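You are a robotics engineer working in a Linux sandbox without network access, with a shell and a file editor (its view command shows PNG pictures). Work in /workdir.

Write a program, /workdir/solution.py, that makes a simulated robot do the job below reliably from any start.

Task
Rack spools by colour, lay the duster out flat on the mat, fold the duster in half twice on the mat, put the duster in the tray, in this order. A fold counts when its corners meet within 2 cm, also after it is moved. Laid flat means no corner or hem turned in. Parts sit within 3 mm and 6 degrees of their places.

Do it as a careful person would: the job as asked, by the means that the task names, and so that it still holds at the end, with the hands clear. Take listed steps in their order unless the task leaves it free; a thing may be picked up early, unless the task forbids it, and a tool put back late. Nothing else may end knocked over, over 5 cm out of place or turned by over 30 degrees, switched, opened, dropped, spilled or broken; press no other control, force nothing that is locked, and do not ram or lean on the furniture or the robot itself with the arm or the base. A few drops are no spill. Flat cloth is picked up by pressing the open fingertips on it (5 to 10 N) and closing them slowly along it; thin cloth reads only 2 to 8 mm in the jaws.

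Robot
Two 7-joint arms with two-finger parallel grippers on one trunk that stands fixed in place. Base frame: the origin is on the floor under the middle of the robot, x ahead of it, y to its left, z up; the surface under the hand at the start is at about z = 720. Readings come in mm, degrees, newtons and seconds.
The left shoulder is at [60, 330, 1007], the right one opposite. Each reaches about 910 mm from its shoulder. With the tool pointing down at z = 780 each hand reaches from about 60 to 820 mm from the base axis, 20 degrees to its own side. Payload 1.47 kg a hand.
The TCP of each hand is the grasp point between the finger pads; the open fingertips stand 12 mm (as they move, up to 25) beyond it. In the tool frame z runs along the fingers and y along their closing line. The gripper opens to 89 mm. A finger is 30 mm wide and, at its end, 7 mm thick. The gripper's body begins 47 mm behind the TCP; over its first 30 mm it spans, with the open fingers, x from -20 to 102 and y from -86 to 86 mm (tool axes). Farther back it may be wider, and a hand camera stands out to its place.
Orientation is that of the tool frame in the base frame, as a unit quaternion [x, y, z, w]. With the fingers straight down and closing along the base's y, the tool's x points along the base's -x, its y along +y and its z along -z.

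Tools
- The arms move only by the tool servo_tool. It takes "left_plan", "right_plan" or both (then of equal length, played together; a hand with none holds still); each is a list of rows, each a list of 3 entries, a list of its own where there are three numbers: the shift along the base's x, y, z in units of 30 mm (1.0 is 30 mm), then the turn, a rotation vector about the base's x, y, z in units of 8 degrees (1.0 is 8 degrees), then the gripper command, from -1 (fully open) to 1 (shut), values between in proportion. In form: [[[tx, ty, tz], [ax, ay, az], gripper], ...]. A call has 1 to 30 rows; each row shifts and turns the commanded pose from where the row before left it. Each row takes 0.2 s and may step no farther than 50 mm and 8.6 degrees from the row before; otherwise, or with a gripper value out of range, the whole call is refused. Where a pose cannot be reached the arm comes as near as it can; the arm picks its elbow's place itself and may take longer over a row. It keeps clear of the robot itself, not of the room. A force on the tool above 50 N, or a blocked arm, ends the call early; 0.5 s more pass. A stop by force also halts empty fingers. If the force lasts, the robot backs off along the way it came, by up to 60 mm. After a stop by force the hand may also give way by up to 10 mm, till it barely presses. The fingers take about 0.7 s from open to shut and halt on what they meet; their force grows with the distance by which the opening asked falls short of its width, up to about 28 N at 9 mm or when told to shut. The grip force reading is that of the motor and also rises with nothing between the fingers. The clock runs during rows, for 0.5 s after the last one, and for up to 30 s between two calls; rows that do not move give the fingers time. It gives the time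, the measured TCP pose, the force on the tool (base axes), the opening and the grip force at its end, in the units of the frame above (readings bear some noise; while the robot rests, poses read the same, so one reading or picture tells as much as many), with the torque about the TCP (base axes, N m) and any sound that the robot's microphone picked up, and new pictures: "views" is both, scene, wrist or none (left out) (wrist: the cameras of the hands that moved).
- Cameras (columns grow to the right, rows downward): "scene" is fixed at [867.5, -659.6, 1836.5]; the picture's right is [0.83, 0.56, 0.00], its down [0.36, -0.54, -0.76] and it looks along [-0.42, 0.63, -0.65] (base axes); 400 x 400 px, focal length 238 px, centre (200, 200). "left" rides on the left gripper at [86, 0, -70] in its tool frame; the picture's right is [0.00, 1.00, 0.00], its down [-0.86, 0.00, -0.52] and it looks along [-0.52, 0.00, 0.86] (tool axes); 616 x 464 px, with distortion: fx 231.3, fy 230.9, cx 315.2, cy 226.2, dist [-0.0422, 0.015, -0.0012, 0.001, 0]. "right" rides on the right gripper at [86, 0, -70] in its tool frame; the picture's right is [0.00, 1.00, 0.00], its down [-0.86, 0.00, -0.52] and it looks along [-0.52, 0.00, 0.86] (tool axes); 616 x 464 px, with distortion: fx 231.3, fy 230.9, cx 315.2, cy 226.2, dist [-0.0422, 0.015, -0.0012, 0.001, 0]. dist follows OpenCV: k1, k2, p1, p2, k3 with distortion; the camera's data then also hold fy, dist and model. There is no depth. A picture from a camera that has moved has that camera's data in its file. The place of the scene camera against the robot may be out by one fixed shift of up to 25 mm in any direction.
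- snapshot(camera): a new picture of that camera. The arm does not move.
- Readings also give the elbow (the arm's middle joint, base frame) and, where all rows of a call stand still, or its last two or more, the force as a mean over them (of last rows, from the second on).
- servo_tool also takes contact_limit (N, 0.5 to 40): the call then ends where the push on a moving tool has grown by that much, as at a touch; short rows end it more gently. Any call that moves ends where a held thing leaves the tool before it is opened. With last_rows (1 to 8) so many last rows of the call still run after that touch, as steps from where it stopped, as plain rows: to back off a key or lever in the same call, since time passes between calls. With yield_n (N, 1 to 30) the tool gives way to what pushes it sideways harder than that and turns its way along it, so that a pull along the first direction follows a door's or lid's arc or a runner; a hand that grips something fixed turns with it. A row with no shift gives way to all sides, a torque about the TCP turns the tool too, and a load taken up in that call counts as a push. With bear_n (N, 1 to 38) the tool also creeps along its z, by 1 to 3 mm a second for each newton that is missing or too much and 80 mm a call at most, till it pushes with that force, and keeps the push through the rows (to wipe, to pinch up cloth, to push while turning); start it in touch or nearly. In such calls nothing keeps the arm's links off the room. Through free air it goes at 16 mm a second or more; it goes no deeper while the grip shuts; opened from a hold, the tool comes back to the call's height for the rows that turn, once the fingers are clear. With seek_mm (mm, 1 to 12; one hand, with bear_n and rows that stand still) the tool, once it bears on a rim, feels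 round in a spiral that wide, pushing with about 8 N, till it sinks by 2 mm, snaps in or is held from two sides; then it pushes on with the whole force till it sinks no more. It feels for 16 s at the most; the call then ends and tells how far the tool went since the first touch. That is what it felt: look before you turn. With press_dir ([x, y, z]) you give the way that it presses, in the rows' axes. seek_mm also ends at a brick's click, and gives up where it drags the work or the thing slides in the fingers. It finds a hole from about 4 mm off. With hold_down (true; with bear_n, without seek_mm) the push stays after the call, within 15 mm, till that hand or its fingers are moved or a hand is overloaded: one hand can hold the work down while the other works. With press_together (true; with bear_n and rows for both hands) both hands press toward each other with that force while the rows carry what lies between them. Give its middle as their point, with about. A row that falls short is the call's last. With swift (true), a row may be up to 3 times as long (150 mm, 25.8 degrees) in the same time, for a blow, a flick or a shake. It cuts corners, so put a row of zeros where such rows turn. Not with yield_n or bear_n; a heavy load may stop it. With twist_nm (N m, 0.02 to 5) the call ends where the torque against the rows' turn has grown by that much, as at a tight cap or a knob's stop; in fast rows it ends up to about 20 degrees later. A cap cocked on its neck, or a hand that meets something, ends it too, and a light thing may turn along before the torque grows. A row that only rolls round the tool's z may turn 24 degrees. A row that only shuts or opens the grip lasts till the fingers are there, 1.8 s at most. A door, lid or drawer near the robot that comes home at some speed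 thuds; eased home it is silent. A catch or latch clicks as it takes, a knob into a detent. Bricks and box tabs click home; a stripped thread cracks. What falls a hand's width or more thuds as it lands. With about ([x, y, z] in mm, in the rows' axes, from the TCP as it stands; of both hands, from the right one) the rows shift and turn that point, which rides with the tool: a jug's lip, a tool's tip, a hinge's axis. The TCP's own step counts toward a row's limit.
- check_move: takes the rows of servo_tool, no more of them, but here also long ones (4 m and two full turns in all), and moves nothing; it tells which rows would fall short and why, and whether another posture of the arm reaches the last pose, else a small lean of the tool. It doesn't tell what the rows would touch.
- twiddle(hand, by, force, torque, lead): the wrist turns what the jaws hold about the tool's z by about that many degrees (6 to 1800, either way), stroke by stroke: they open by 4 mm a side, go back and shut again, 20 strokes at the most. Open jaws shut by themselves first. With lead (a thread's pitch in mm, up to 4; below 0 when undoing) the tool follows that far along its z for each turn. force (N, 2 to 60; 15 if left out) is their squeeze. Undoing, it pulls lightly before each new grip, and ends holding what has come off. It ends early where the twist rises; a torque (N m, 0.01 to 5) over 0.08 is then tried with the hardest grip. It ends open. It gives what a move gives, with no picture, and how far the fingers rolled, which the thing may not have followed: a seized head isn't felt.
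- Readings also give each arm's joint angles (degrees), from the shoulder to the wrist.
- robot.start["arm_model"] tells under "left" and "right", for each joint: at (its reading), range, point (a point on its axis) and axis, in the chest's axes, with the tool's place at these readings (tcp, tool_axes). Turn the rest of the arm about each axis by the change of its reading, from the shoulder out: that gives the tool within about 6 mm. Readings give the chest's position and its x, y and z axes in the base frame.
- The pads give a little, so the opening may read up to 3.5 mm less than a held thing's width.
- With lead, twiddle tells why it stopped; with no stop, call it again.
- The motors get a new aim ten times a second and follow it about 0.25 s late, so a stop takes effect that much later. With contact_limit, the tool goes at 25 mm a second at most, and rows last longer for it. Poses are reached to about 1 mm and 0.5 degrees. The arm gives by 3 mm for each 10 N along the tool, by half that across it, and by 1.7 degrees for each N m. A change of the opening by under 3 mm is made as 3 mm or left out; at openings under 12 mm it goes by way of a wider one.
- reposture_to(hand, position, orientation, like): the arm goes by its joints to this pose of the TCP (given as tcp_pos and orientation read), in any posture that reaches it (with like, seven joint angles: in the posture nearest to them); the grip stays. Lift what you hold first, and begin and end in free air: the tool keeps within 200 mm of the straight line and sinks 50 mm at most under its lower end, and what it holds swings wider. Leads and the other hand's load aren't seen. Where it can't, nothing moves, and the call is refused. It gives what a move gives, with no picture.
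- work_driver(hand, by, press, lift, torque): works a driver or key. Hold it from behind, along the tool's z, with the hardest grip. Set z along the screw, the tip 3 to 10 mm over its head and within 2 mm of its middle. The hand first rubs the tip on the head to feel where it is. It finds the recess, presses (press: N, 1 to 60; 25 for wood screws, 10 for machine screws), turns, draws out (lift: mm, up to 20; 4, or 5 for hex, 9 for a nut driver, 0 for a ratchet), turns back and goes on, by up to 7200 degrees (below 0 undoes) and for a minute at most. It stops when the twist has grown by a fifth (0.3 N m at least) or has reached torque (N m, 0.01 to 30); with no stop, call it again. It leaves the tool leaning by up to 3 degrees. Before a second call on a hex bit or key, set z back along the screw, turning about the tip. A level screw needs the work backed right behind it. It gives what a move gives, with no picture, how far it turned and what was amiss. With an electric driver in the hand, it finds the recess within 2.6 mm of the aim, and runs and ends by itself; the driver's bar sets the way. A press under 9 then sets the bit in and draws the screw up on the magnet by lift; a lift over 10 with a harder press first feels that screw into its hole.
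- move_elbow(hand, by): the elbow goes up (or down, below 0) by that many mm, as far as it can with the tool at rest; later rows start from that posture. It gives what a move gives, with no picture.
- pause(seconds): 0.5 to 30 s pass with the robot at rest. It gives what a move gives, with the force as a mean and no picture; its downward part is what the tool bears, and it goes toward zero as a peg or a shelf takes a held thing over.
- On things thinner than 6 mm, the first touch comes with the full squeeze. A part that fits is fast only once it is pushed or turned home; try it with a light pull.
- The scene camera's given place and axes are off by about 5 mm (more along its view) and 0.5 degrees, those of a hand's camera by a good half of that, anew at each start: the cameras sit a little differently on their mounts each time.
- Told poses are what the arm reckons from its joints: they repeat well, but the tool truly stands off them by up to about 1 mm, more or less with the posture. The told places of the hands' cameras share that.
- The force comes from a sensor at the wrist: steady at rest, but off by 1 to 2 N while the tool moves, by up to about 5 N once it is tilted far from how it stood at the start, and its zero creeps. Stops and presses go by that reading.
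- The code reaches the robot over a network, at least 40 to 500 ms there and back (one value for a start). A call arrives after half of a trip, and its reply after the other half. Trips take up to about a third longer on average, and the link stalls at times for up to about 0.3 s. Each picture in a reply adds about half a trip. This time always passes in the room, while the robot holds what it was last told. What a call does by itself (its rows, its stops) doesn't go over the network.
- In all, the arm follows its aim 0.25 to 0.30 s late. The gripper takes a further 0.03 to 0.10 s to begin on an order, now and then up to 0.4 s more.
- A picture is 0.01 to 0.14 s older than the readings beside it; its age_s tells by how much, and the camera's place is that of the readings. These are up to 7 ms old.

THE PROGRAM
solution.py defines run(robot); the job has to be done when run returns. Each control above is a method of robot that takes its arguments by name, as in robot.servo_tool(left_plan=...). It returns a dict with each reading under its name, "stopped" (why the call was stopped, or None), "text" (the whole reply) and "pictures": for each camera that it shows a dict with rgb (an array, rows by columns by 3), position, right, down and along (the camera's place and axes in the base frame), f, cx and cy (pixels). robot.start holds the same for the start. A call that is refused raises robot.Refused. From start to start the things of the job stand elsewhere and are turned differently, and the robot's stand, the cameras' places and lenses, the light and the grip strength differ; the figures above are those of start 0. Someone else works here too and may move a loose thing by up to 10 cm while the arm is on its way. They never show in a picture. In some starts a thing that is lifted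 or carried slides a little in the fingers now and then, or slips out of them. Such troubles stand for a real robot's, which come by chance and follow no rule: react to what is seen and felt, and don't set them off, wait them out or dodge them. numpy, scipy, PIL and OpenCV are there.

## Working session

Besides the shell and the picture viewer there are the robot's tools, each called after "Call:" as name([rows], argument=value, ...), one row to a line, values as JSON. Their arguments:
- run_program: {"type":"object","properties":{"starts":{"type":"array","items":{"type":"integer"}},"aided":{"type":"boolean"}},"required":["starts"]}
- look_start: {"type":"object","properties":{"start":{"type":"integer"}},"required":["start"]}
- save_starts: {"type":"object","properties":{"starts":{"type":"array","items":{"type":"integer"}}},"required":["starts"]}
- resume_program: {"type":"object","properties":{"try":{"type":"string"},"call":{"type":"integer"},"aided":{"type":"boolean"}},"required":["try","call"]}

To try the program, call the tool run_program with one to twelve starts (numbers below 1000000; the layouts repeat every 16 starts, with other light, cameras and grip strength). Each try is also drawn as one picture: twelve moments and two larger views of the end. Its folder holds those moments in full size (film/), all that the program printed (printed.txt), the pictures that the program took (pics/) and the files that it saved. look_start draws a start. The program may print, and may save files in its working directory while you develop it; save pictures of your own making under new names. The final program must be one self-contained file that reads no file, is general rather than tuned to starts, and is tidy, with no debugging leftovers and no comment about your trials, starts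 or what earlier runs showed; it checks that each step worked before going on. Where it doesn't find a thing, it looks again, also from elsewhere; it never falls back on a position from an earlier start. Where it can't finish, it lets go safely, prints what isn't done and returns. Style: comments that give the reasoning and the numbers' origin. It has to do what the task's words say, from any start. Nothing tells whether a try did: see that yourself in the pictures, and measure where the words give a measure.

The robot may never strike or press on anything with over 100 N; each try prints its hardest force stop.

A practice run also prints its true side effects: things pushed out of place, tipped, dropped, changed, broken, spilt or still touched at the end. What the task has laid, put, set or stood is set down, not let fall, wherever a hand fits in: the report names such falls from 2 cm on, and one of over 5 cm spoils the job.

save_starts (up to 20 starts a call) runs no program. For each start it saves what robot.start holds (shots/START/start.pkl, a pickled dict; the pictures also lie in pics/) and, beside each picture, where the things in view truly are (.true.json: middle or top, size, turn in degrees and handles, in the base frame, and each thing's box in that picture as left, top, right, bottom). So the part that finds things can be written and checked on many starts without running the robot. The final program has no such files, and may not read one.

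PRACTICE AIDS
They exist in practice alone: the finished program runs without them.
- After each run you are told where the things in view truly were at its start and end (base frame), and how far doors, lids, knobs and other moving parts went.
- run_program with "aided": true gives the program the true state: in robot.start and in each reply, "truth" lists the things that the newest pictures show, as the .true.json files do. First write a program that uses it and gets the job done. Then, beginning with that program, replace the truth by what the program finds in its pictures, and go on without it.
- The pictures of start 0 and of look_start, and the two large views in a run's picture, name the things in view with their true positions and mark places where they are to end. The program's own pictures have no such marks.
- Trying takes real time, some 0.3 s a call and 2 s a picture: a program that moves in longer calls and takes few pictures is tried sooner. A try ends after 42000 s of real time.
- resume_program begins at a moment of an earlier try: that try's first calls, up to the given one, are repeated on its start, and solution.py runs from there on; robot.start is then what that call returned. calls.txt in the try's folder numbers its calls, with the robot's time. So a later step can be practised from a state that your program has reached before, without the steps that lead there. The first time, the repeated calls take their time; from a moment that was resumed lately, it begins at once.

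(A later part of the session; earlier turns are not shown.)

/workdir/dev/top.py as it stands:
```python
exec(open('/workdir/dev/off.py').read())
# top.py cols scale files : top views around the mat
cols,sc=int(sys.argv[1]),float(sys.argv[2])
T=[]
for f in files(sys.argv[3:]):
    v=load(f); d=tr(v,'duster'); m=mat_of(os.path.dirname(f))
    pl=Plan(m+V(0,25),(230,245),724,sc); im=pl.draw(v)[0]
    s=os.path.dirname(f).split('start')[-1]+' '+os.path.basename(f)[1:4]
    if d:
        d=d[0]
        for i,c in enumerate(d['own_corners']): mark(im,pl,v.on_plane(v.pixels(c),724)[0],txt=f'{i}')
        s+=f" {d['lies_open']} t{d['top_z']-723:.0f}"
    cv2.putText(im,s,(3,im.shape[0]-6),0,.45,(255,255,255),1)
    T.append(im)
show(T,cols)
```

Call:
run_program(starts=[32,33,34,35,36,37,38,39,40,41,42,43], aided=true)

```text
start 32: the program ran to its end; ended at 890 s after 323 calls; force stops 0; side effects: none; picture: runs/085_start32/film.png
truly, at the start (base frame, mm): spool middle [555.0, -374.0, 746.0], turned -101.0 degrees; spool middle [434.0, -334.0, 746.0], turned -98.0 degrees; spool middle [573.0, -455.0, 746.0], turned 7.0 degrees; spool middle [548.0, -297.0, 746.0], turned 128.0 degrees; spool middle [487.0, -427.0, 746.0], turned 179.0 degrees; spool middle [679.0, -333.0, 746.0], turned 95.0 degrees; duster middle [516.0, 349.0, 737.0], its own corners [[547.0, 467.0, 721.0], [516.0, 372.0, 720.0], [438.0, 277.0, 721.0], [550.0, 338.0, 721.0]], 26% lying open; mat top [600.0, 25.0, 723.0], turned -90.0 degrees; duster tray top [730.0, 350.0, 724.0], turned -90.0 degrees; spool rack middle [605.0, -205.0, 749.0], turned -90.0 degrees
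truly, at the end (base frame, mm): spool middle [449.0, -203.0, 764.0], turned -55.0 degrees; spool middle [511.0, -203.0, 764.0], turned -98.0 degrees; spool middle [573.0, -203.0, 764.0], turned 7.0 degrees; spool middle [635.0, -203.0, 764.0], turned 172.0 degrees; spool middle [697.0, -203.0, 764.0], turned 179.0 degrees; spool middle [759.0, -203.0, 764.0], turned 94.0 degrees; duster middle [475.0, 68.0, 729.0], its own corners [[474.0, 265.0, 724.0], [569.0, 62.0, 724.0], [460.0, -134.0, 735.0], [601.0, 86.0, 730.0]], 43% lying open; mat top [600.0, 25.0, 723.0], turned -90.0 degrees; duster tray top [730.0, 350.0, 724.0], turned -90.0 degrees; spool rack middle [604.0, -203.0, 749.0], turned -90.0 degrees; tray middle [730.0, 350.0, 731.0], turned -90.0 degrees; short divider middle [560.0, 773.0, 737.0], turned 0.0 degrees

start 33: the program ran to its end; ended at 619 s after 249 calls; force stops 0; side effects: none; picture: runs/085_start33/film.png
truly, at the start (base frame, mm): spool middle [497.0, -447.0, 746.0], turned 165.0 degrees; spool middle [385.0, -355.0, 746.0], turned -16.0 degrees; spool middle [783.0, -370.0, 746.0], turned -13.0 degrees; spool middle [495.0, -372.0, 746.0], turned -16.0 degrees; spool middle [385.0, -494.0, 746.0], turned 31.0 degrees; spool middle [656.0, -367.0, 746.0], turned 25.0 degrees; duster middle [410.0, 348.0, 737.0], its own corners [[468.0, 441.0, 721.0], [402.0, 365.0, 721.0], [420.0, 306.0, 767.0], [471.0, 401.0, 721.0]], 31% lying open; mat top [550.0, -25.0, 723.0], turned -90.0 degrees; duster tray top [680.0, 300.0, 724.0], turned -90.0 degrees; tray middle [680.0, 300.0, 731.0], turned -90.0 degrees; spool rack middle [555.0, -255.0, 749.0], turned -90.0 degrees
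truly, at the end (base frame, mm): spool middle [400.0, -253.0, 764.0], turned 165.0 degrees; spool middle [461.0, -253.0, 764.0], turned -16.0 degrees; spool middle [524.0, -253.0, 764.0], turned -14.0 degrees; spool middle [586.0, -253.0, 764.0], turned 29.0 degrees; spool middle [647.0, -253.0, 764.0], turned 32.0 degrees; spool middle [709.0, -254.0, 764.0], turned 25.0 degrees; duster middle [428.0, 10.0, 728.0], its own corners [[405.0, 216.0, 730.0], [536.0, -20.0, 726.0], [417.0, -193.0, 731.0], [550.0, 29.0, 728.0]], 40% lying open; mat top [550.0, -25.0, 723.0], turned -90.0 degrees; duster tray top [680.0, 300.0, 724.0], turned -90.0 degrees; spool rack middle [555.0, -253.0, 749.0], turned -90.0 degrees; tray middle [680.0, 300.0, 731.0], turned -90.0 degrees; short divider middle [510.0, 723.0, 737.0], turned 0.0 degrees

start 34: the program ran to its end; ended at 521 s after 199 calls; force stops 0; side effects: none; picture: runs/085_start34/film.png
truly, at the start (base frame, mm): spool middle [562.0, -565.0, 746.0], turned 124.0 degrees; spool middle [540.0, -404.0, 746.0], turned 77.0 degrees; spool middle [751.0, -514.0, 746.0], turned 25.0 degrees; spool middle [634.0, -402.0, 746.0], turned 117.0 degrees; spool middle [551.0, -484.0, 746.0], turned 31.0 degrees; spool middle [758.0, -404.0, 746.0], turned -158.0 degrees; duster middle [507.0, 302.0, 739.0], its own corners [[547.0, 394.0, 721.0], [494.0, 308.0, 721.0], [549.0, 285.0, 727.0], [549.0, 359.0, 721.0]], 28% lying open; mat top [650.0, -75.0, 723.0], turned -90.0 degrees; duster tray top [780.0, 250.0, 724.0], turned -90.0 degrees
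truly, at the end (base frame, mm): spool middle [501.0, -308.0, 764.0], turned 124.0 degrees; spool middle [563.0, -308.0, 764.0], turned 107.0 degrees; spool middle [625.0, -308.0, 764.0], turned 25.0 degrees; spool middle [687.0, -308.0, 764.0], turned 118.0 degrees; spool middle [749.0, -307.0, 764.0], turned 61.0 degrees; spool middle [811.0, -307.0, 764.0], turned -158.0 degrees; duster middle [769.0, 248.0, 727.0], its own corners [[718.0, 169.0, 733.0], [724.0, 163.0, 726.0], [725.0, 163.0, 725.0], [724.0, 166.0, 725.0]], 26% lying open; duster tray top [780.0, 250.0, 724.0], turned -90.0 degrees; spool rack middle [656.0, -307.0, 749.0], turned -90.0 degrees; tray middle [780.0, 250.0, 731.0], turned -90.0 degrees; short divider middle [610.0, 673.0, 737.0], turned 0.0 degrees

start 35: the program ran to its end; ended at 1035 s after 429 calls; force stops 0; side effects: spool yellow on the floor; picture: runs/085_start35/film.png
truly, at the start (base frame, mm): spool middle [563.0, -403.0, 746.0], turned -93.0 degrees; spool middle [347.0, -368.0, 746.0], turned 15.0 degrees; spool middle [748.0, -323.0, 746.0], turned -6.0 degrees; spool middle [472.0, -347.0, 746.0], turned -165.0 degrees; spool middle [420.0, -489.0, 746.0], turned -128.0 degrees; spool middle [665.0, -339.0, 746.0], turned 116.0 degrees; duster middle [406.0, 361.0, 737.0], its own corners [[440.0, 469.0, 721.0], [406.0, 383.0, 720.0], [395.0, 326.0, 755.0], [460.0, 416.0, 721.0]], 24% lying open; mat top [500.0, -25.0, 723.0], turned -90.0 degrees; duster tray top [630.0, 300.0, 724.0], turned -90.0 degrees; spool rack middle [505.0, -255.0, 749.0], turned -90.0 degrees; tray middle [630.0, 300.0, 731.0], turned -90.0 degrees
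truly, at the end (base frame, mm): spool middle [351.0, -253.0, 764.0], turned -93.0 degrees; spool middle [-37.0, -495.0, 23.0], turned 150.0 degrees; spool middle [475.0, -254.0, 764.0], turned 139.0 degrees; spool middle [537.0, -254.0, 764.0], turned -165.0 degrees; spool middle [599.0, -254.0, 764.0], turned -128.0 degrees; spool middle [661.0, -255.0, 764.0], turned 162.0 degrees; duster middle [521.0, -14.0, 725.0], its own corners [[656.0, 135.0, 730.0], [366.0, 115.0, 724.0], [385.0, -162.0, 724.0], [670.0, -120.0, 737.0]], 98% lying open; mat top [500.0, -25.0, 723.0], turned -90.0 degrees; duster tray top [630.0, 300.0, 724.0], turned -90.0 degrees; spool rack middle [506.0, -254.0, 749.0], turned -90.0 degrees; tray middle [630.0, 300.0, 731.0], turned -90.0 degrees; short divider middle [460.0, 723.0, 737.0], turned 0.0 degrees

start 36: the program ran to its end; ended at 1155 s after 435 calls; force stops 0; side effects: none; picture: runs/085_start36/film.png
truly, at the start (base frame, mm): spool middle [510.0, -461.0, 746.0], turned 159.0 degrees; spool middle [386.0, -313.0, 746.0], turned -1.0 degrees; spool middle [672.0, -303.0, 746.0], turned -86.0 degrees; spool middle [484.0, -289.0, 746.0], turned 120.0 degrees; spool middle [366.0, -381.0, 746.0], turned 179.0 degrees; spool middle [589.0, -316.0, 746.0], turned 19.0 degrees; duster middle [408.0, 374.0, 735.0], its own corners [[455.0, 475.0, 721.0], [380.0, 384.0, 721.0], [398.0, 354.0, 762.0], [457.0, 437.0, 721.0]], 29% lying open; mat top [500.0, 25.0, 723.0], turned -90.0 degrees; duster tray top [630.0, 350.0, 724.0], turned -90.0 degrees; spool rack middle [505.0, -205.0, 749.0], turned -90.0 degrees; tray middle [630.0, 350.0, 731.0], turned -90.0 degrees
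truly, at the end (base frame, mm): spool middle [347.0, -202.0, 764.0], turned 161.0 degrees; spool middle [409.0, -203.0, 764.0], turned -41.0 degrees; spool middle [471.0, -202.0, 764.0], turned -86.0 degrees; spool middle [533.0, -203.0, 764.0], turned 159.0 degrees; spool middle [595.0, -204.0, 764.0], turned 179.0 degrees; spool middle [657.0, -203.0, 764.0], turned 18.0 degrees; duster middle [445.0, 145.0, 733.0], its own corners [[411.0, 102.0, 724.0], [435.0, 339.0, 721.0], [416.0, 145.0, 738.0], [477.0, -38.0, 727.0]], 45% lying open; mat top [500.0, 25.0, 723.0], turned -90.0 degrees; duster tray top [630.0, 350.0, 724.0], turned -90.0 degrees; spool rack middle [502.0, -203.0, 749.0], turned -90.0 degrees; tray middle [630.0, 350.0, 731.0], turned -90.0 degrees; short divider middle [460.0, 773.0, 737.0], turned 0.0 degrees

start 37: the program ran to its end; ended at 418 s after 172 calls; force stops 0; side effects: none; picture: runs/085_start37/film.png
truly, at the start (base frame, mm): spool middle [522.0, -315.0, 746.0], turned -111.0 degrees; spool middle [424.0, -279.0, 746.0], turned -122.0 degrees; spool middle [685.0, -358.0, 746.0], turned -49.0 degrees; spool middle [543.0, -240.0, 746.0], turned 153.0 degrees; spool middle [435.0, -370.0, 746.0], turned -135.0 degrees; spool middle [701.0, -268.0, 746.0], turned 61.0 degrees; duster middle [481.0, 428.0, 734.0], its own corners [[506.0, 545.0, 721.0], [475.0, 458.0, 720.0], [448.0, 404.0, 741.0], [557.0, 490.0, 721.0]], 31% lying open; mat top [600.0, 75.0, 723.0], turned -90.0 degrees; duster tray top [730.0, 400.0, 724.0], turned -90.0 degrees; spool rack middle [605.0, -155.0, 749.0], turned -90.0 degrees
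truly, at the end (base frame, mm): spool middle [449.0, -155.0, 764.0], turned -111.0 degrees; spool middle [512.0, -154.0, 764.0], turned -122.0 degrees; spool middle [574.0, -155.0, 764.0], turned -49.0 degrees; spool middle [635.0, -155.0, 764.0], turned 123.0 degrees; spool middle [698.0, -155.0, 764.0], turned -135.0 degrees; spool middle [760.0, -155.0, 764.0], turned 61.0 degrees; duster middle [722.0, 403.0, 726.0], its own corners [[674.0, 323.0, 732.0], [675.0, 320.0, 732.0], [673.0, 320.0, 726.0], [673.0, 323.0, 725.0]], 27% lying open; mat top [600.0, 75.0, 723.0], turned -90.0 degrees; duster tray top [730.0, 400.0, 724.0], turned -90.0 degrees; spool rack middle [605.0, -155.0, 749.0], turned -90.0 degrees; tray middle [730.0, 400.0, 731.0], turned -90.0 degrees; short divider middle [560.0, 823.0, 737.0], turned 0.0 degrees

start 38: the program crashed; ended at 593 s after 222 calls; force stops 0; side effects: duster is still touched; picture: runs/085_start38/film.png
truly, at the start (base frame, mm): spool middle [538.0, -297.0, 746.0], turned 76.0 degrees; spool middle [386.0, -131.0, 746.0], turned 117.0 degrees; spool middle [701.0, -138.0, 746.0], turned -4.0 degrees; spool middle [538.0, -93.0, 746.0], turned -4.0 degrees; spool middle [434.0, -238.0, 746.0], turned 172.0 degrees; spool middle [615.0, -104.0, 746.0], turned -5.0 degrees; duster middle [411.0, 517.0, 736.0], its own corners [[448.0, 635.0, 721.0], [405.0, 545.0, 721.0], [372.0, 500.0, 722.0], [468.0, 520.0, 721.0]], 27% lying open; mat top [550.0, 225.0, 723.0], turned -90.0 degrees; duster tray top [680.0, 550.0, 724.0], turned -90.0 degrees; spool rack middle [555.0, -5.0, 749.0], turned -90.0 degrees; tray middle [680.0, 550.0, 731.0], turned -90.0 degrees
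truly, at the end (base frame, mm): spool middle [400.0, -6.0, 764.0], turned 76.0 degrees; spool middle [462.0, -6.0, 764.0], turned 117.0 degrees; spool middle [524.0, -6.0, 764.0], turned -4.0 degrees; spool middle [586.0, -6.0, 764.0], turned -5.0 degrees; spool middle [649.0, -6.0, 764.0], turned 171.0 degrees; spool middle [710.0, -6.0, 764.0], turned -5.0 degrees; duster middle [440.0, 256.0, 728.0], its own corners [[417.0, 455.0, 760.0], [545.0, 229.0, 726.0], [399.0, 54.0, 732.0], [551.0, 270.0, 741.0]], 45% lying open; mat top [550.0, 225.0, 723.0], turned -90.0 degrees; duster tray top [680.0, 550.0, 724.0], turned -90.0 degrees; tray middle [680.0, 550.0, 731.0], turned -90.0 degrees; spool rack middle [555.0, -6.0, 749.0], turned -90.0 degrees
Traceback (most recent call last):
  File "solution.py", line 1496, in run
    cloth.park(L)
    ~~~~~~~~~~^^^
  File "solution.py", line 654, in park
    self.rise(h)
    ~~~~~~~~~^^^
  File "solution.py", line 542, in rise
    arms.move({h: dict(z=835, lean=lean_for(h, V(*arms.pos(h)[:2], 835), base=arms.yaw_lean(h)[1], limit=638)) for h in low})
    ~~~~~~~~~^^^^^^^^^^^^^^^^^^^^^^^^^^^^^^^^^^^^^^^^^^^^^^^^^^^^^^^^^^^^^^^^^^^^^^^^^^^^^^^^^^^^^^^^^^^^^^^^^^^^^^^^^^^^^^^^
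  File "solution.py", line 186, in move
    rows = self.rows(legs, step, turn)
  File "solution.py", line 178, in rows
    raise Trouble("a hand has no room for its move")
<run_path>.Trouble: a hand has no room for its move

start 39: the program crashed; ended at 834 s after 317 calls; force stops 0; side effects: duster is still touched; picture: runs/085_start39/film.png
truly, at the start (base frame, mm): spool middle [483.0, -452.0, 746.0], turned 108.0 degrees; spool middle [353.0, -293.0, 746.0], turned 57.0 degrees; spool middle [713.0, -294.0, 746.0], turned 6.0 degrees; spool middle [509.0, -341.0, 746.0], turned 80.0 degrees; spool middle [339.0, -384.0, 746.0], turned -34.0 degrees; spool middle [633.0, -335.0, 746.0], turned -97.0 degrees; duster middle [392.0, 336.0, 736.0], its own corners [[381.0, 451.0, 721.0], [368.0, 342.0, 721.0], [392.0, 291.0, 771.0], [406.0, 389.0, 721.0]], 31% lying open; mat top [500.0, 25.0, 723.0], turned -90.0 degrees; duster tray top [630.0, 350.0, 724.0], turned -90.0 degrees; spool rack middle [505.0, -205.0, 749.0], turned -90.0 degrees; tray middle [630.0, 350.0, 731.0], turned -90.0 degrees
truly, at the end (base frame, mm): spool middle [336.0, -201.0, 764.0], turned 106.0 degrees; spool middle [398.0, -202.0, 764.0], turned 55.0 degrees; spool middle [459.0, -203.0, 764.0], turned 6.0 degrees; spool middle [522.0, -204.0, 764.0], turned 81.0 degrees; spool middle [584.0, -206.0, 764.0], turned -36.0 degrees; spool middle [646.0, -206.0, 764.0], turned -96.0 degrees; duster middle [387.0, 57.0, 727.0], its own corners [[346.0, -142.0, 726.0], [511.0, 62.0, 724.0], [367.0, 269.0, 728.0], [492.0, 22.0, 723.0]], 45% lying open; mat top [500.0, 25.0, 723.0], turned -90.0 degrees; duster tray top [630.0, 350.0, 724.0], turned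 -90.0 degrees; tray middle [630.0, 350.0, 731.0], turned -90.0 degrees; spool rack middle [490.0, -204.0, 749.0], turned -91.0 degrees
Traceback (most recent call last):
  File "solution.py", line 1496, in run
    cloth.park(L)
    ~~~~~~~~~~^^^
  File "solution.py", line 654, in park
    self.rise(h)
    ~~~~~~~~~^^^
  File "solution.py", line 542, in rise
    arms.move({h: dict(z=835, lean=lean_for(h, V(*arms.pos(h)[:2], 835), base=arms.yaw_lean(h)[1], limit=638)) for h in low})
    ~~~~~~~~~^^^^^^^^^^^^^^^^^^^^^^^^^^^^^^^^^^^^^^^^^^^^^^^^^^^^^^^^^^^^^^^^^^^^^^^^^^^^^^^^^^^^^^^^^^^^^^^^^^^^^^^^^^^^^^^^
  File "solution.py", line 186, in move
    rows = self.rows(legs, step, turn)
  File "solution.py", line 178, in rows
    raise Trouble("a hand has no room for its move")
<run_path>.Trouble: a hand has no room for its move

start 40: the program ran to its end; ended at 462 s after 187 calls; force stops 0; side effects: none; picture: runs/085_start40/film.png
truly, at the start (base frame, mm): spool middle [644.0, -417.0, 746.0], turned -157.0 degrees; spool middle [454.0, -283.0, 746.0], turned 86.0 degrees; spool middle [756.0, -411.0, 746.0], turned -52.0 degrees; spool middle [586.0, -322.0, 746.0], turned -12.0 degrees; spool middle [454.0, -362.0, 746.0], turned -89.0 degrees; spool middle [745.0, -305.0, 746.0], turned 12.0 degrees; duster middle [458.0, 367.0, 737.0], its own corners [[512.0, 455.0, 721.0], [474.0, 385.0, 721.0], [469.0, 346.0, 742.0], [512.0, 395.0, 721.0]], 29% lying open; mat top [600.0, 25.0, 723.0], turned -90.0 degrees; duster tray top [730.0, 350.0, 724.0], turned -90.0 degrees; blue shorts middle [604.0, -748.0, 740.0], its own corners (two of the hem, then the upper outer ends) [[666.0, -824.0, 751.0], [566.0, -755.0, 721.0], [669.0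, -736.0, 722.0], [642.0, -843.0, 730.0]], the middle of its top edge [714.0, -804.0, 723.0], 25% lying open; tray middle [730.0, 350.0, 731.0], turned -90.0 degrees
truly, at the end (base frame, mm): spool middle [449.0, -205.0, 764.0], turned -157.0 degrees; spool middle [511.0, -205.0, 764.0], turned 146.0 degrees; spool middle [573.0, -205.0, 764.0], turned -52.0 degrees; spool middle [635.0, -206.0, 764.0], turned -12.0 degrees; spool middle [697.0, -205.0, 764.0], turned -89.0 degrees; spool middle [759.0, -206.0, 764.0], turned 12.0 degrees; duster middle [719.0, 352.0, 728.0], its own corners [[676.0, 271.0, 735.0], [664.0, 271.0, 725.0], [665.0, 269.0, 726.0], [675.0, 271.0, 727.0]], 27% lying open; mat top [600.0, 25.0, 723.0], turned -90.0 degrees; duster tray top [730.0, 350.0, 724.0], turned -90.0 degrees; spool rack middle [604.0, -205.0, 749.0], turned -90.0 degrees; tray middle [730.0, 350.0, 731.0], turned -90.0 degrees; short divider middle [560.0, 773.0, 737.0], turned 0.0 degrees

start 41: the program ran to its end; ended at 445 s after 173 calls; force stops 0; side effects: none; picture: runs/085_start41/film.png
truly, at the start (base frame, mm): spool middle [570.0, -417.0, 746.0], turned -19.0 degrees; spool middle [474.0, -346.0, 746.0], turned -55.0 degrees; spool middle [717.0, -467.0, 746.0], turned -45.0 degrees; spool middle [600.0, -326.0, 746.0], turned -2.0 degrees; spool middle [454.0, -445.0, 746.0], turned 10.0 degrees; spool middle [667.0, -346.0, 746.0], turned 19.0 degrees; duster middle [468.0, 258.0, 735.0], its own corners [[476.0, 380.0, 721.0], [443.0, 270.0, 721.0], [436.0, 210.0, 731.0], [517.0, 299.0, 721.0]], 33% lying open; mat top [600.0, -25.0, 723.0], turned -90.0 degrees; duster tray top [730.0, 300.0, 724.0],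 turned -90.0 degrees; blue shorts middle [604.0, -798.0, 740.0], its own corners (two of the hem, then the upper outer ends) [[666.0, -874.0, 751.0], [566.0, -805.0, 721.0], [669.0, -786.0, 722.0], [642.0, -893.0, 730.0]], the middle of its top edge [714.0, -854.0, 723.0], 25% lying open
truly, at the end (base frame, mm): spool middle [452.0, -254.0, 764.0], turned -18.0 degrees; spool middle [514.0, -254.0, 764.0], turned -55.0 degrees; spool middle [576.0, -254.0, 764.0], turned -45.0 degrees; spool middle [638.0, -254.0, 764.0], turned 88.0 degrees; spool middle [700.0, -254.0, 764.0], turned 10.0 degrees; spool middle [762.0, -254.0, 764.0], turned 18.0 degrees; duster middle [720.0, 306.0, 727.0], its own corners [[663.0, 233.0, 730.0], [667.0, 227.0, 728.0], [663.0, 225.0, 726.0], [665.0, 231.0, 725.0]], 27% lying open; mat top [600.0, -25.0, 723.0], turned -90.0 degrees; duster tray top [730.0, 300.0, 724.0], turned -90.0 degrees; spool rack middle [607.0, -254.0, 749.0], turned -90.0 degrees; tray middle [730.0, 300.0, 731.0], turned -90.0 degrees; short divider middle [560.0, 723.0, 737.0], turned 0.0 degrees

start 42: the program ran to its end; ended at 808 s after 274 calls; force stops 0; side effects: none; picture: runs/085_start42/film.png
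truly, at the start (base frame, mm): spool middle [609.0, -655.0, 746.0], turned 136.0 degrees; spool middle [555.0, -522.0, 746.0], turned 24.0 degrees; spool middle [749.0, -522.0, 746.0], turned -54.0 degrees; spool middle [621.0, -441.0, 746.0], turned -47.0 degrees; spool middle [431.0, -492.0, 746.0], turned 68.0 degrees; spool middle [746.0, -436.0, 746.0], turned -6.0 degrees; duster middle [477.0, 170.0, 737.0], its own corners [[490.0, 282.0, 721.0], [451.0, 180.0, 721.0], [462.0, 145.0, 766.0], [538.0, 214.0, 721.0]], 27% lying open; mat top [600.0, -125.0, 723.0], turned -90.0 degrees; duster tray top [730.0, 200.0, 724.0], turned -90.0 degrees
truly, at the end (base frame, mm): spool middle [448.0, -352.0, 764.0], turned 136.0 degrees; spool middle [511.0, -352.0, 764.0], turned 24.0 degrees; spool middle [573.0, -352.0, 764.0], turned -48.0 degrees; spool middle [635.0, -352.0, 764.0], turned -77.0 degrees; spool middle [696.0, -353.0, 764.0], turned 68.0 degrees; spool middle [759.0, -352.0, 764.0], turned -51.0 degrees; duster middle [728.0, 195.0, 728.0], its own corners [[688.0, 110.0, 727.0], [687.0, 111.0, 725.0], [690.0, 103.0, 726.0], [689.0, 116.0, 727.0]], 26% lying open; mat top [600.0, -125.0, 723.0], turned -90.0 degrees; duster tray top [730.0, 200.0, 724.0], turned -90.0 degrees; spool rack middle [604.0, -352.0, 749.0], turned -90.0 degrees; tray middle [730.0, 200.0, 731.0], turned -90.0 degrees; short divider middle [560.0, 623.0, 737.0], turned 0.0 degrees

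start 43: the program ran to its end; ended at 1570 s after 573 calls; force stops 0; side effects: none; picture: runs/085_start43/film.png
truly, at the start (base frame, mm): spool middle [610.0, -389.0, 746.0], turned -89.0 degrees; spool middle [414.0, -291.0, 746.0], turned -18.0 degrees; spool middle [787.0, -328.0, 746.0], turned 146.0 degrees; spool middle [569.0, -296.0, 746.0], turned -144.0 degrees; spool middle [489.0, -465.0, 746.0], turned -87.0 degrees; spool middle [681.0, -312.0, 746.0], turned 56.0 degrees; duster middle [410.0, 350.0, 736.0], its own corners [[454.0, 450.0, 721.0], [416.0, 365.0, 721.0], [423.0, 323.0, 723.0], [474.0, 393.0, 722.0]], 30% lying open; mat top [550.0, 25.0, 723.0], turned -90.0 degrees; duster tray top [680.0, 350.0, 724.0], turned -90.0 degrees; blue shorts middle [554.0, -748.0, 740.0], its own corners (two of the hem, then the upper outer ends) [[616.0, -824.0, 751.0], [516.0, -755.0, 721.0], [619.0, -736.0, 722.0], [592.0, -843.0, 730.0]], the middle of its top edge [664.0, -804.0, 723.0], 25% lying open
truly, at the end (base frame, mm): spool middle [399.0, -207.0, 764.0], turned -89.0 degrees; spool middle [461.0, -207.0, 764.0], turned 13.0 degrees; spool middle [523.0, -206.0, 764.0], turned 146.0 degrees; spool middle [586.0, -207.0, 764.0], turned -143.0 degrees; spool middle [647.0, -206.0, 764.0], turned -87.0 degrees; spool middle [710.0, -206.0, 764.0], turned 57.0 degrees; duster middle [568.0, 50.0, 724.0], its own corners [[660.0, -99.0, 724.0], [706.0, 178.0, 733.0], [441.0, 204.0, 724.0], [422.0, -91.0, 724.0]], 95% lying open; mat top [550.0, 25.0, 723.0], turned -90.0 degrees; duster tray top [680.0, 350.0, 724.0], turned -90.0 degrees; spool rack middle [555.0, -206.0, 749.0], turned -90.0 degrees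; tray middle [680.0, 350.0, 731.0], turned -90.0 degrees; short divider middle [510.0, 773.0, 737.0], turned 0.0 degrees
```

```bash
cd /workdir; cp src/c_cloth.py dev/c_cloth_085.py; python3 dev/sm.py 085
```

```text
== 32: SPOOLS True
  @70 .26 g3.2 len303 g2.4 span361 len334 g2.7 span344 len329 g12.4 len338 g2.4 span368 len333 g2.4 span372 len332 g2.4 X(duster stays bunched)
  @190 .39 g2.4 len339 g2.4 span374 len368 g2.7 span389 tri@239 ~240 R 228 7 ~241 R 5 -15 X(a hand has no room for its move) ~241 L 5 -10 ~241 R 5 5
  @249 .39 g2.4 len373 g2.7 span389 tri@281 ~283 R 15 -5 X(a hand has no room for its move) ~283 L 15 0 ~284 L 0 -6 ~284 R 0 0
  @293 .39 g2.7 len364 g2.4 span394 tri@319 ~320 R 228 -12 X(a hand has no room for its move) DUSTER False
== 33: SPOOLS True
  @79 .31 g2.0 len374 !102 stopped in row 2 (right hand): the held thing left the g2.0 span394 tri@113 ~115 R 9 -11 X(a hand has no room for its move) ~115 L 9 -7
  @123 .5 g8.2 len357 g2.6 span387 tri@155 ~157 R 15 -4 X(a hand has no room for its move) ~157 L 15 0
  @165 .51 g2.6 len368 g2.0 span398 tri@198 ~200 R 25 6 ~201 R 6 5 ~202 R 5 5 ~203 R 4 -1 X(a hand has no room for its move) ~203 L 4 4 ~206 R 11 4 ~207 R 5 5
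  @214 .51 g2.3 len374 g2.0 span396 tri@246 ~247 R 227 -10 X(a hand has no room for its move) DUSTER False
== 34: SPOOLS True
  @69 .28 g2.5 len364 g2.9 span391 tri@101 adv56 g2.1 @126=.94/f37 p13 @133=.92/f54 p02 @140=.97/f52 p13 @147=.94/f48 p02 @154=.98/f42 p13 @161=1.0/f3 FLAT g2.5/2.5 F1@170(273x153) pk@177=25 [2 0][0.6 4.8] g4.0 pk@187=13 pk@198=12 [7 0][3.6 1.9] DUSTER True
== 35: !31 stopped in row 21 (right hand): the held thing left the !50 stopped in row 11 (right hand): the held thing left the !60 heard: thud, thud SPOOLS False
  @106 .24 X(hand can't get at duster)
  @118 .28 g2.1 len361 g2.3 span395 tri@150 ~155 R 10 4 ~156 R 6 6 adv64 g2.1 @175=.98/f13 p13 @182=.98/f10 p13 @190=.99/f3 FLAT g2.1/5.3 F1@199(271x140) pk@206=33 [12 0][10.9 3.3] X(corners do not meet)
  @212 .27 g2.3 len310 g10.8 len306 g7.6 span334 len312 g2.3 span345 len318 g2.1 len363 g2.1 span381 tri@303 ~308 R 9 4 ~309 R 4 4 adv50 g2.3 @328=.95/f25 p13 @336=.95/f28 p02 @343=.95/f29 p13 @350=.98/f34 p02 @357=.98/f25 p13 @364=.99/f24 X(duster does not come flat)
  @370 .99 * relay g2.1 g3.2 @393=.94/f29 p13 @400=.98/f9 p02 @407=.98/f8 p13 @414=1.0/f6 p03 @421=1.0/f6 p12 @428=.98/f16 X(duster does not come flat) DUSTER False
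== 36: !67 the right tool went since the first touch: [0.5, 0.4, -1 SPOOLS True
  @79 .29 g2.7 len326 g2.0 span387 tri@111 ~113 R 27 7 ~114 R 7 6 ~115 R 6 6 ~116 R 6 0 ~117 R 0 0 adv68 g2.0 @137=.91/f34 p13 @144=.91/f31 p02 @151=.94/f52 p13 @158=.99/f48 p02 @165=.99/f3 FLAT g2.4/0.0 g2.4 F1@182(271x148) pk@189=35 [23 4][-5 5.9] X(corners do not meet)
  @195 .26 g3.1 len202 g2.7 len249 g2.4 len304 g2.0 span340 len309 g1.7 !259 stopped in row 3 (right hand): the held thing left the X(stopped in row 3 (right hand): h) ~260 L 93 -24
  @268 .41 g0.0 g2.4 len335 g2.4 span382 tri@306 ~308 R 11 -8 X(a hand has no room for its move) ~308 L 11 -4
  @316 .48 g2.4 len320 g2.4 span356 len328 g2.4 span357 len332 g0.0 g2.0 len335 g2.4 span371 len343 g2.4 span377 len343 g2.0 X(duster stays bunched) DUSTER False
== 37: SPOOLS True
  @68 .31 g2.0 len367 !91 stopped in row 2 (right hand): the held thing left the t g2.0 span391 tri@102 adv54 g2.4 @127=.89/f58 p13 @134=1.0/f3 FLAT g2.4/2.0 F1@143(269x150) pk@150=14 [0 0][3.9 3.4] g3.6 pk@160=8 pk@171=8 [2 0][2.2 2.7] DUSTER True
== 38: SPOOLS True
  @68 .27 g2.0 len360 g2.0 span395 tri@100 ~105 R 15 7 ~106 R 7 7 adv63 X(hand can't get at duster)
  @116 .51 g2.9 len369 g2.9 span382 tri@142 ~143 R 228 -3 X(a hand has no room for its move)
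  @151 .47 g2.4 len370 g2.9 span384 tri@177 ~178 R 228 6 ~179 R 6 -17 X(a hand has no room for its move) ~179 L 6 -11 ~179 R 6 6
  @188 .47 g2.0 len375 g2.4 span389 tri@220 ~222 R 11 -10 X(a hand has no room for its move) ~222 L 11 -5 DUSTER False ~223 L 34 -5
== 39: !52 the right tool went since the first touch: [-10.0, 2.3, SPOOLS True
  @77 .31 g1.7 len368 g5.9 span392 tri@109 ~111 R 8 -12 X(a hand has no room for its move) ~111 L 8 -7
  @119 .53 g2.0 len377 g2.3 span395 tri@151 ~156 R 12 6 ~157 R 6 6 adv65 g2.0 @177=.86/f68 p02 @184=.89/f60 p13 @191=.98/f11 p02 @198=.95/f11 p13 @205=.99/f10 p03 @212=.96/f11 X(duster does not come flat)
  @218 .96 * relay g2.6 g2.3 @241=.94/f33 p13 @248=.93/f45 p02 @255=.93/f33 p13 @262=.95/f42 p02 @269=.92/f27 p13 @276=.96/f42 X(duster does not come flat)
  @282 .96 ~285 L 30 8 ~286 L 8 8 ~287 L 5 5 ~288 L 4 4 g2.3 len379 g2.6 span395 tri@315 ~316 R 227 5 ~317 R 5 -16 X(a hand has no room for its move) ~317 L 5 -11 ~317 R 5 5 DUSTER False ~318 L 28 -11
== 40: SPOOLS True
  @68 .29 g3.2 len286 g3.2 len367 g3.2 span392 tri@109 ~114 R 12 6 ~115 R 7 7 adv57 g2.4 @135=.86/f48 p13 @142=.99/f9 p02 @149=1.0/f3 FLAT g2.4/2.4 F1@158(296x140) pk@165=19 [0 5][3.2 4.6] g2.8 pk@175=17 pk@186=16 [0 9][3.2 7.4] DUSTER True
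== 41: SPOOLS True
  @70 .33 g1.9 len349 g2.7 span396 tri@102 adv57 g1.9 @128=.97/f15 p13 @135=1.0/f3 FLAT g2.4/2.4 F1@144(272x151) pk@151=10 [0 0][2.5 6 ] g4.1 pk@161=10 pk@172=9 [10 0][3.7 3.3] DUSTER True
== 42: SPOOLS True
  @84 .27 g2.0 len374 !107 stopped in row 2 (right hand): the held thing left the g2.0 span390 tri@118 ~123 R 9 3 ~124 R 4 4 adv51 g2.4 X(duster slipped)
  @142 .23 ~147 L 26 7 ~148 L 8 8 g4.0 len293 g2.8 len358 g2.8 span382 tri@190 adv35 adv48 g2.4 ~220 R 41 4 ~221 R 6 6 @222=.88/f52 p03 ~225 R 30 8 ~226 R 8 8 ~227 R 5 5 @229=.98/f17 p13 ~234 R 20 5 ~235 R 4 4 @236=1.0/f4 FLAT g2.4/2.4 F1@245(291x142) pk@252=16 [0 0][4 2.3] g4.0 pk@262=13 pk@273=13 [4 2][5.3 1.8] DUSTER True
== 43: SPOOLS True
  @69 .3 g1.4 g11.9 len237 g0.0 g1.1 g2.5 len328 g2.5 span364 len334 g2.2 span367 len336 g0.0 g2.2 len330 g1.4 g2.2 span363 len342 g13.3 span376 X(duster stays bunched)
  @213 .23 g9.4 len316 g11.5 span344 len317 g2.2 span354 len320 g6.1 len355 g2.9 span376 len362 g2.9 span376 len364 g2.2 X(duster stays bunched)
  @333 .6 g1.1 g2.9 len324 g2.5 span338 len314 g13.7 span349 len322 g2.5 len349 g8.6 span373 len353 g3.2 span380 tri@436 ~441 R 10 4 ~442 R 4 4 adv51 g2.5 @462=.78/f52 p13 @470=.75/f38 p03 @478=.75/f39 p12 @486=.79/f62 p02 @494=.92/f48 p13 @502=.92/f16 X(duster does not come flat)
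  @509 .92 * relay g1.4 g2.9 g2.2 ~535 R 37 2 ~536 R 1 1 @537=.89/f47 p13 @544=.88/f46 p02 @551=.94/f41 p13 @558=.91/f42 p02 @565=.95/f42 p13 @572=.95/f42 X(duster does not come flat) DUSTER False
```

```bash
cd /workdir && python3 dev/top.py 4 1.25 085s35:328r,364r,393r,414r 085s39:177r,212r,241r,276r 085s43:462r,502r,537r,572r
```

```text
(no output)
```

View /workdir/dev/v/a.png

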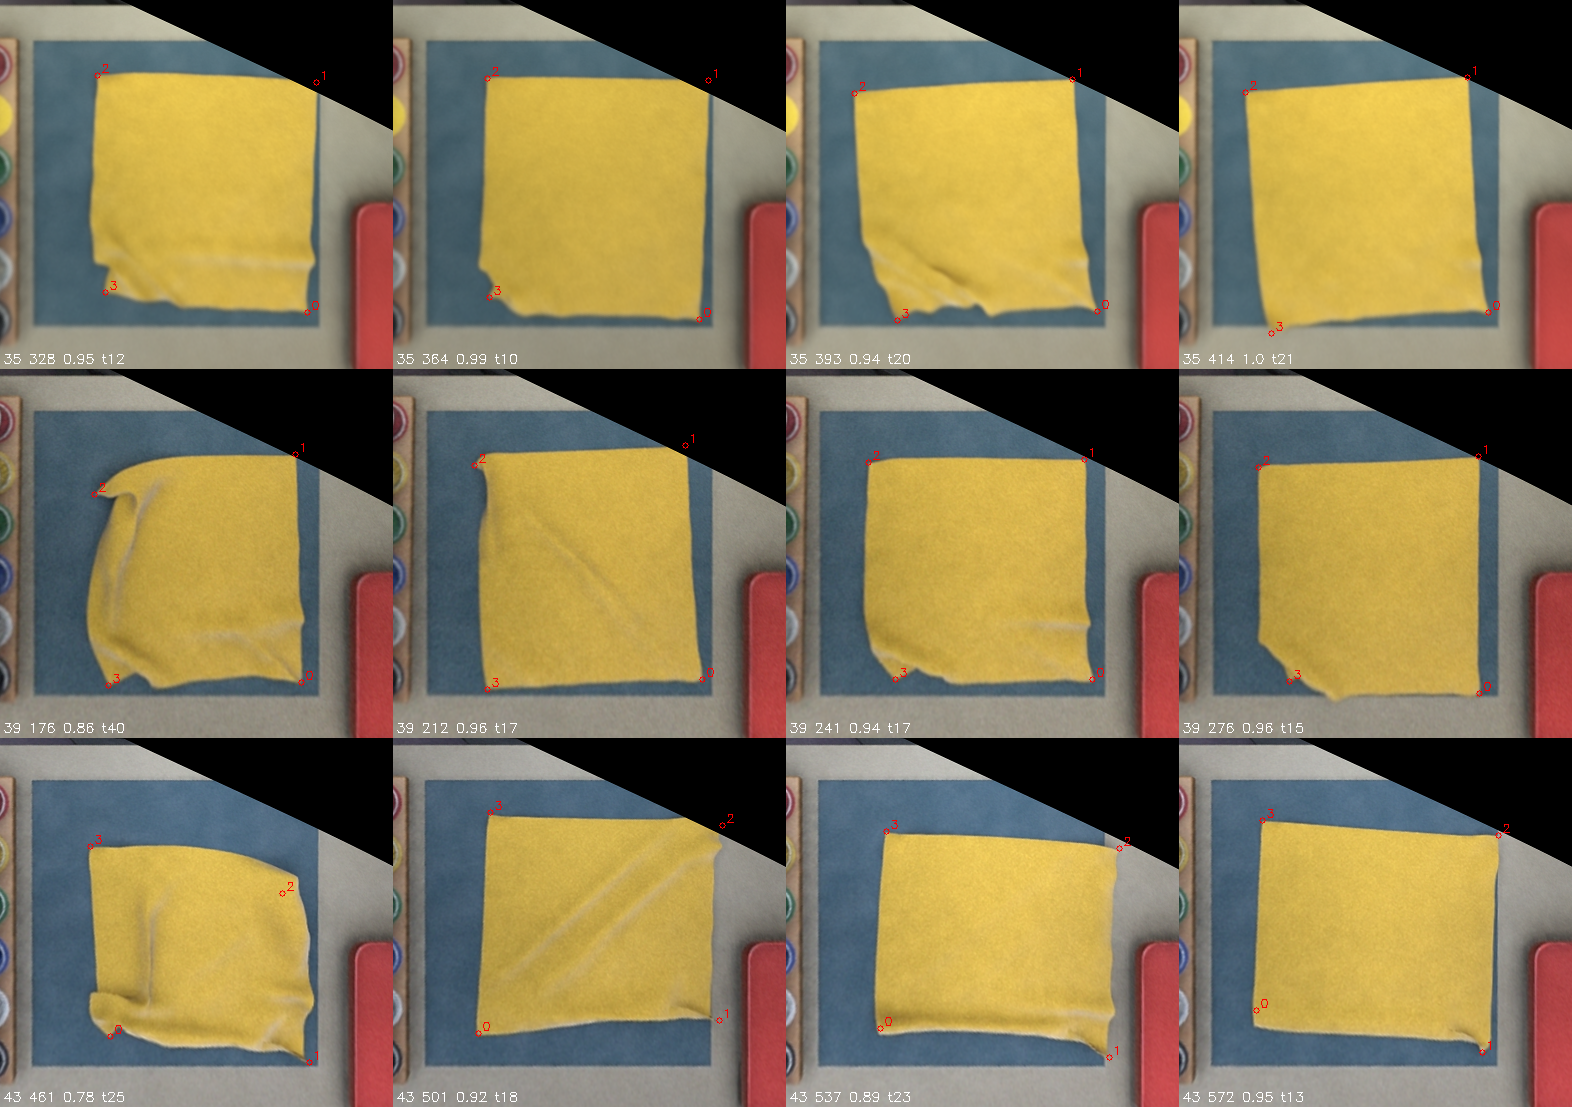

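```bash
cd /workdir && ls dev/*.py | tr '\n' ' '; grep -l "roll" runs/*/log.txt | sed 's/runs.//;s/.log.txt//' | tr '\n' ' '; for r in $(grep -l "roll" runs/*/log.txt | sed 's/runs.//;s/_start.*//' | sort -u); do python3 dev/sm.py $r | grep -B0 roll | cut -c1-330; done; grep -n "roll" dev/c_cloth_0*.py | grep -v np.roll | head
```

```text
dev/a_core_081.py dev/b1.py dev/base.py dev/c_cloth_056.py dev/c_cloth_065.py dev/c_cloth_070.py dev/c_cloth_071.py dev/c_cloth_072.py dev/c_cloth_081.py dev/c_cloth_085.py dev/crop.py dev/e1.py dev/e13.py dev/e14.py dev/e15.py dev/e16.py dev/e17.py dev/e18.py dev/e19.py dev/e2.py dev/e20.py dev/e21.py dev/e22.py dev/e3.py dev/e4.py dev/e5.py dev/e6.py dev/e7.py dev/e8.py dev/e9.py dev/first.py dev/km.py dev/kv.py dev/mont.py dev/off.py dev/prim.py dev/sm.py dev/t1.py dev/t2.py dev/t3.py dev/t4.py dev/t5.py dev/t6.py dev/t7.py dev/t8.py dev/t9.py dev/top.py dev/tray.py dev/vis.py dev/wide.py dev/zoom.py 018_start0 056_start0 065_start0 065_start10 065_start3 066_start10 066_start4 066_start5 066_start7 066_start8 066_start9   @154 .3 g2.1 len234 g2.4 len303 g3.1 span387 tri@182 adv37 g2.4 @202=.78/f35 p03 @207=.89/f56 roll0 @212=.94/f14 p12 @217=.95/f11 roll2 @222=.97/f16 p12 @227=1.0/f13 roll2 @232=.97/f18 X(duster does not come flat)
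--
  @169 .25 g2.8 len276 g1.1 g2.5 len256 g1.1 g2.5 len302 g3.1 span359 tri@215 adv23 g0.0 g2.5 @238=.83/f35 p03 @245=.96/f13 roll3 @250=.96/f17 p13 @255=.92/f20 roll3 @260=.92/f18 p02 @265=.92/f19 roll3 @270=.92/f19 X(duster does not come flat)
--
  @118 .63 g0.0 g2.4 len333 g2.0 span377 tri@140 adv21 g0.0 g2.4 @163=.8/f38 p03 @168=.97/f15 roll0 @173=.93/f28 p03 @178=.96/f10 roll1 @183=.89/f54 p13 @188=.94/f11 roll1 @193=.83/f24 X(duster does not come flat)
--
  @366 .3 g3.2 len291 g11.2 len321 g2.8 span369 tri@394 adv5 adv15 g3.2 @418=.8/f54 p03 @423=.92/f27 roll0 @428=.88/f30 p13 @433=.95/f24 roll0 @438=.94/f22 p03 @443=.95/f44 roll3 @448=.94/f46 X(duster does not come flat)
  @451 .94 @452=.94/f46 p13 @457=.99/f20 roll0 @462=.97/f18 p12 @467=.98/f20 roll0 @472=.95/f20 p13 @477=.96/f21 roll0 @482=.93/f26 X(duster does not come flat)
  @485 .93 g2.0 len256 g1.6 len356 g10.4 span400 tri@513 adv3 adv3 adv11 g4.8 adv18 g12.4 @554=.9/f29 p03 @559=.93/f27 roll2 @564=.93/f26 p02 @569=.91/f24 roll2 @574=.91/f25 p12 @579=.92/f24 roll2 @584=.92/f24 X(duster does not come flat) DUSTER False
  @10 .29 g2.4 len362 !21 stopped in row 2 (right hand): the held thing left the t g2.0 span388 tri@29 adv12 adv21 g2.7 @56=.87/f57 p03 @63=.98/f13 roll0 @69=.98/f13 p13 @75=.99/f5 p12 @81=1.0/f5 FLAT
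--
  @9 .31 g2.5 len365 g2.5 span391 tri@27 adv34 g2.5 @47=.85/f54 p03 @53=.91/f43 roll1 @59=.82/f48 p13 @65=.94/f45 roll2 @71=.87/f46 p12 @77=.95/f36 roll2 @83=.88/f49 X(duster does not come flat)
--
  @9 .31 g2.0 len347 g2.0 span366 tri@28 adv15 g2.3 @49=.88/f44 p03 @55=.97/f6 p13 @61=.94/f48 roll1 @67=.86/f70 p13 @73=.98/f7 p12 @79=.99/f6 p02 @85=.98/f6 FLAT
--
  @44 .45 g2.8 len330 g2.5 span366 tri@63 adv19 g2.0 @83=.72/f37 p03 @89=.9/f30 roll3 @95=.88/f36 p02 @101=.87/f35 roll3 @107=.84/f46 p02 @113=.85/f38 roll3 @119=.78/f54 X(duster does not come flat)
--
  @10 .33 g2.5 len314 g1.9 span369 tri@28 adv19 g2.5 @48=.84/f47 p03 @54=.92/f47 roll0 @60=.87/f40 p13 X(hands have no room side by side)
  @64 .87 g2.5 len365 g3.1 span384 tri@83 adv20 g2.5 @104=.78/f59 p03 @110=.9/f45 roll0 @116=.92/f16 p02 @122=.91/f16 p13 @128=.98/f8 roll3 @134=.92/f51 p03 @140=.97/f12 X(duster does not come flat)
--
  @9 .27 g2.0 len371 g2.4 span391 tri@27 adv42 g2.4 @47=.84/f41 p03 @53=.98/f8 roll0 @59=.96/f45 p03 @65=.97/f6 p13 @71=1.0/f3 FLAT
dev/c_cloth_056.py:226:            if k > 0 and dents.max() > 8 and done[-1] != "roll":
dev/c_cloth_056.py:227:                self.roll(o, tips, np.argmax(dents))
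dev/c_cloth_056.py:228:                done.append("roll")
dev/c_cloth_056.py:246:    def roll(self, o, tips, side):
dev/c_cloth_056.py:252:        say(f"roll side {side} at {deepest.round()}")  # dev
dev/c_cloth_065.py:248:            if k > 0 and dents.max() > 8 and done[-1] != "roll":
dev/c_cloth_065.py:249:                self.roll(o, tips, np.argmax(dents))
dev/c_cloth_065.py:250:                done.append("roll")
dev/c_cloth_065.py:268:    def roll(self, o, tips, side):
dev/c_cloth_065.py:274:        say(f"roll side {side} at {deepest.round()}")  # devTraceback (most recent call last):
  File "/workdir/dev/sm.py", line 20, in <module>
    elif t.startswith('sides'): out+='/f'+str(round(float(t.split('fault ')[1])))
                                                          ~~~~~~~~~~~~~~~~~^^^
IndexError: list index out of range
```

```bash
cd /workdir && grep -n "trail" runs/085_start32/log.txt | cut -c1-140; grep -n "trail" runs/085_start43/log.txt | cut -c1-140 | head -12; python3 dev/top.py 4 1.3 $(for s in 32 43; do for n in $(grep "] trail" runs/085_start$s/log.txt | head -6 | sed 's/\[//;s/ .*//'); do echo 085s$s:${n}r; done; done)
```

```text
37:[88 t=220] trail area 19.3 open 0.29 top 772 [[581,8,724],[532,89,729],[532,336,736],[501,150,724]]
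43:[105 t=274] trail area 30.0 open 0.4 top 757 [[629,-13,724],[507,133,724],[530,335,736],[572,144,724]]
49:[122 t=328] trail area 31.2 open 0.41 top 757 [[619,-11,729],[506,130,724],[531,335,737],[560,140,725]]
52:[137 t=375] trail area 33.1 open 0.44 top 756 [[518,339,744],[508,137,740],[593,-28,731],[495,112,724]]
59:[155 t=436] trail area 32.2 open 0.42 top 757 [[527,339,756],[544,156,723],[585,-24,737],[509,125,724]]
65:[172 t=491] trail area 28.6 open 0.39 top 765 [[525,335,765],[554,153,724],[578,-24,739],[529,128,724]]
76:[208 t=576] trail area 23.0 open 0.32 top 750 [[492,-34,724],[537,121,724],[531,329,739],[523,118,723]]
82:[225 t=629] trail area 24.1 open 0.34 top 754 [[536,-64,725],[552,130,725],[530,329,739],[527,116,723]]
99:[267 t=737] trail area 22.0 open 0.33 top 757 [[504,-69,724],[560,137,723],[530,330,742],[552,63,731]]
116:[305 t=845] trail area 26.8 open 0.37 top 757 [[530,332,733],[493,153,734],[542,-59,736],[530,177,724]]
37:[92 t=231] trail area 18.8 open 0.33 top 771 [[453,169,725],[469,68,723],[450,163,724],[463,365,728]]
42:[117 t=307] trail area 34.1 open 0.45 top 756 [[488,136,724],[497,329,738],[492,126,729],[468,-23,724]]
48:[134 t=364] trail area 37.0 open 0.5 top 760 [[501,103,727],[493,336,743],[499,124,724],[456,-29,724]]
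54:[151 t=420] trail area 37.1 open 0.5 top 770 [[488,137,726],[494,335,742],[497,149,723],[461,-30,724]]
58:[171 t=478] trail area 22.9 open 0.33 top 762 [[489,101,728],[504,-23,725],[427,102,724],[481,328,750]]
65:[193 t=539] trail area 27.0 open 0.37 top 761 [[503,109,737],[578,-23,727],[421,122,738],[482,329,750]]
79:[233 t=640] trail area 36.2 open 0.47 top 754 [[438,137,724],[448,344,736],[449,98,729],[567,0,724]]
85:[250 t=690] trail area 30.7 open 0.41 top 757 [[438,146,724],[447,340,736],[487,109,743],[569,1,724]]
91:[267 t=747] trail area 35.6 open 0.47 top 758 [[414,114,739],[452,350,735],[451,125,727],[586,3,725]]
94:[281 t=795] trail area 44.2 open 0.58 top 756 [[457,106,726],[459,-50,749],[489,76,724],[493,322,721]]
100:[298 t=852] trail area 43.6 open 0.57 top 759 [[474,132,729],[471,-58,745],[497,74,724],[494,320,721]]
107:[316 t=911] trail area 42.7 open 0.58 top 760 [[462,134,729],[469,-60,744],[493,96,724],[466,306,721]]
```

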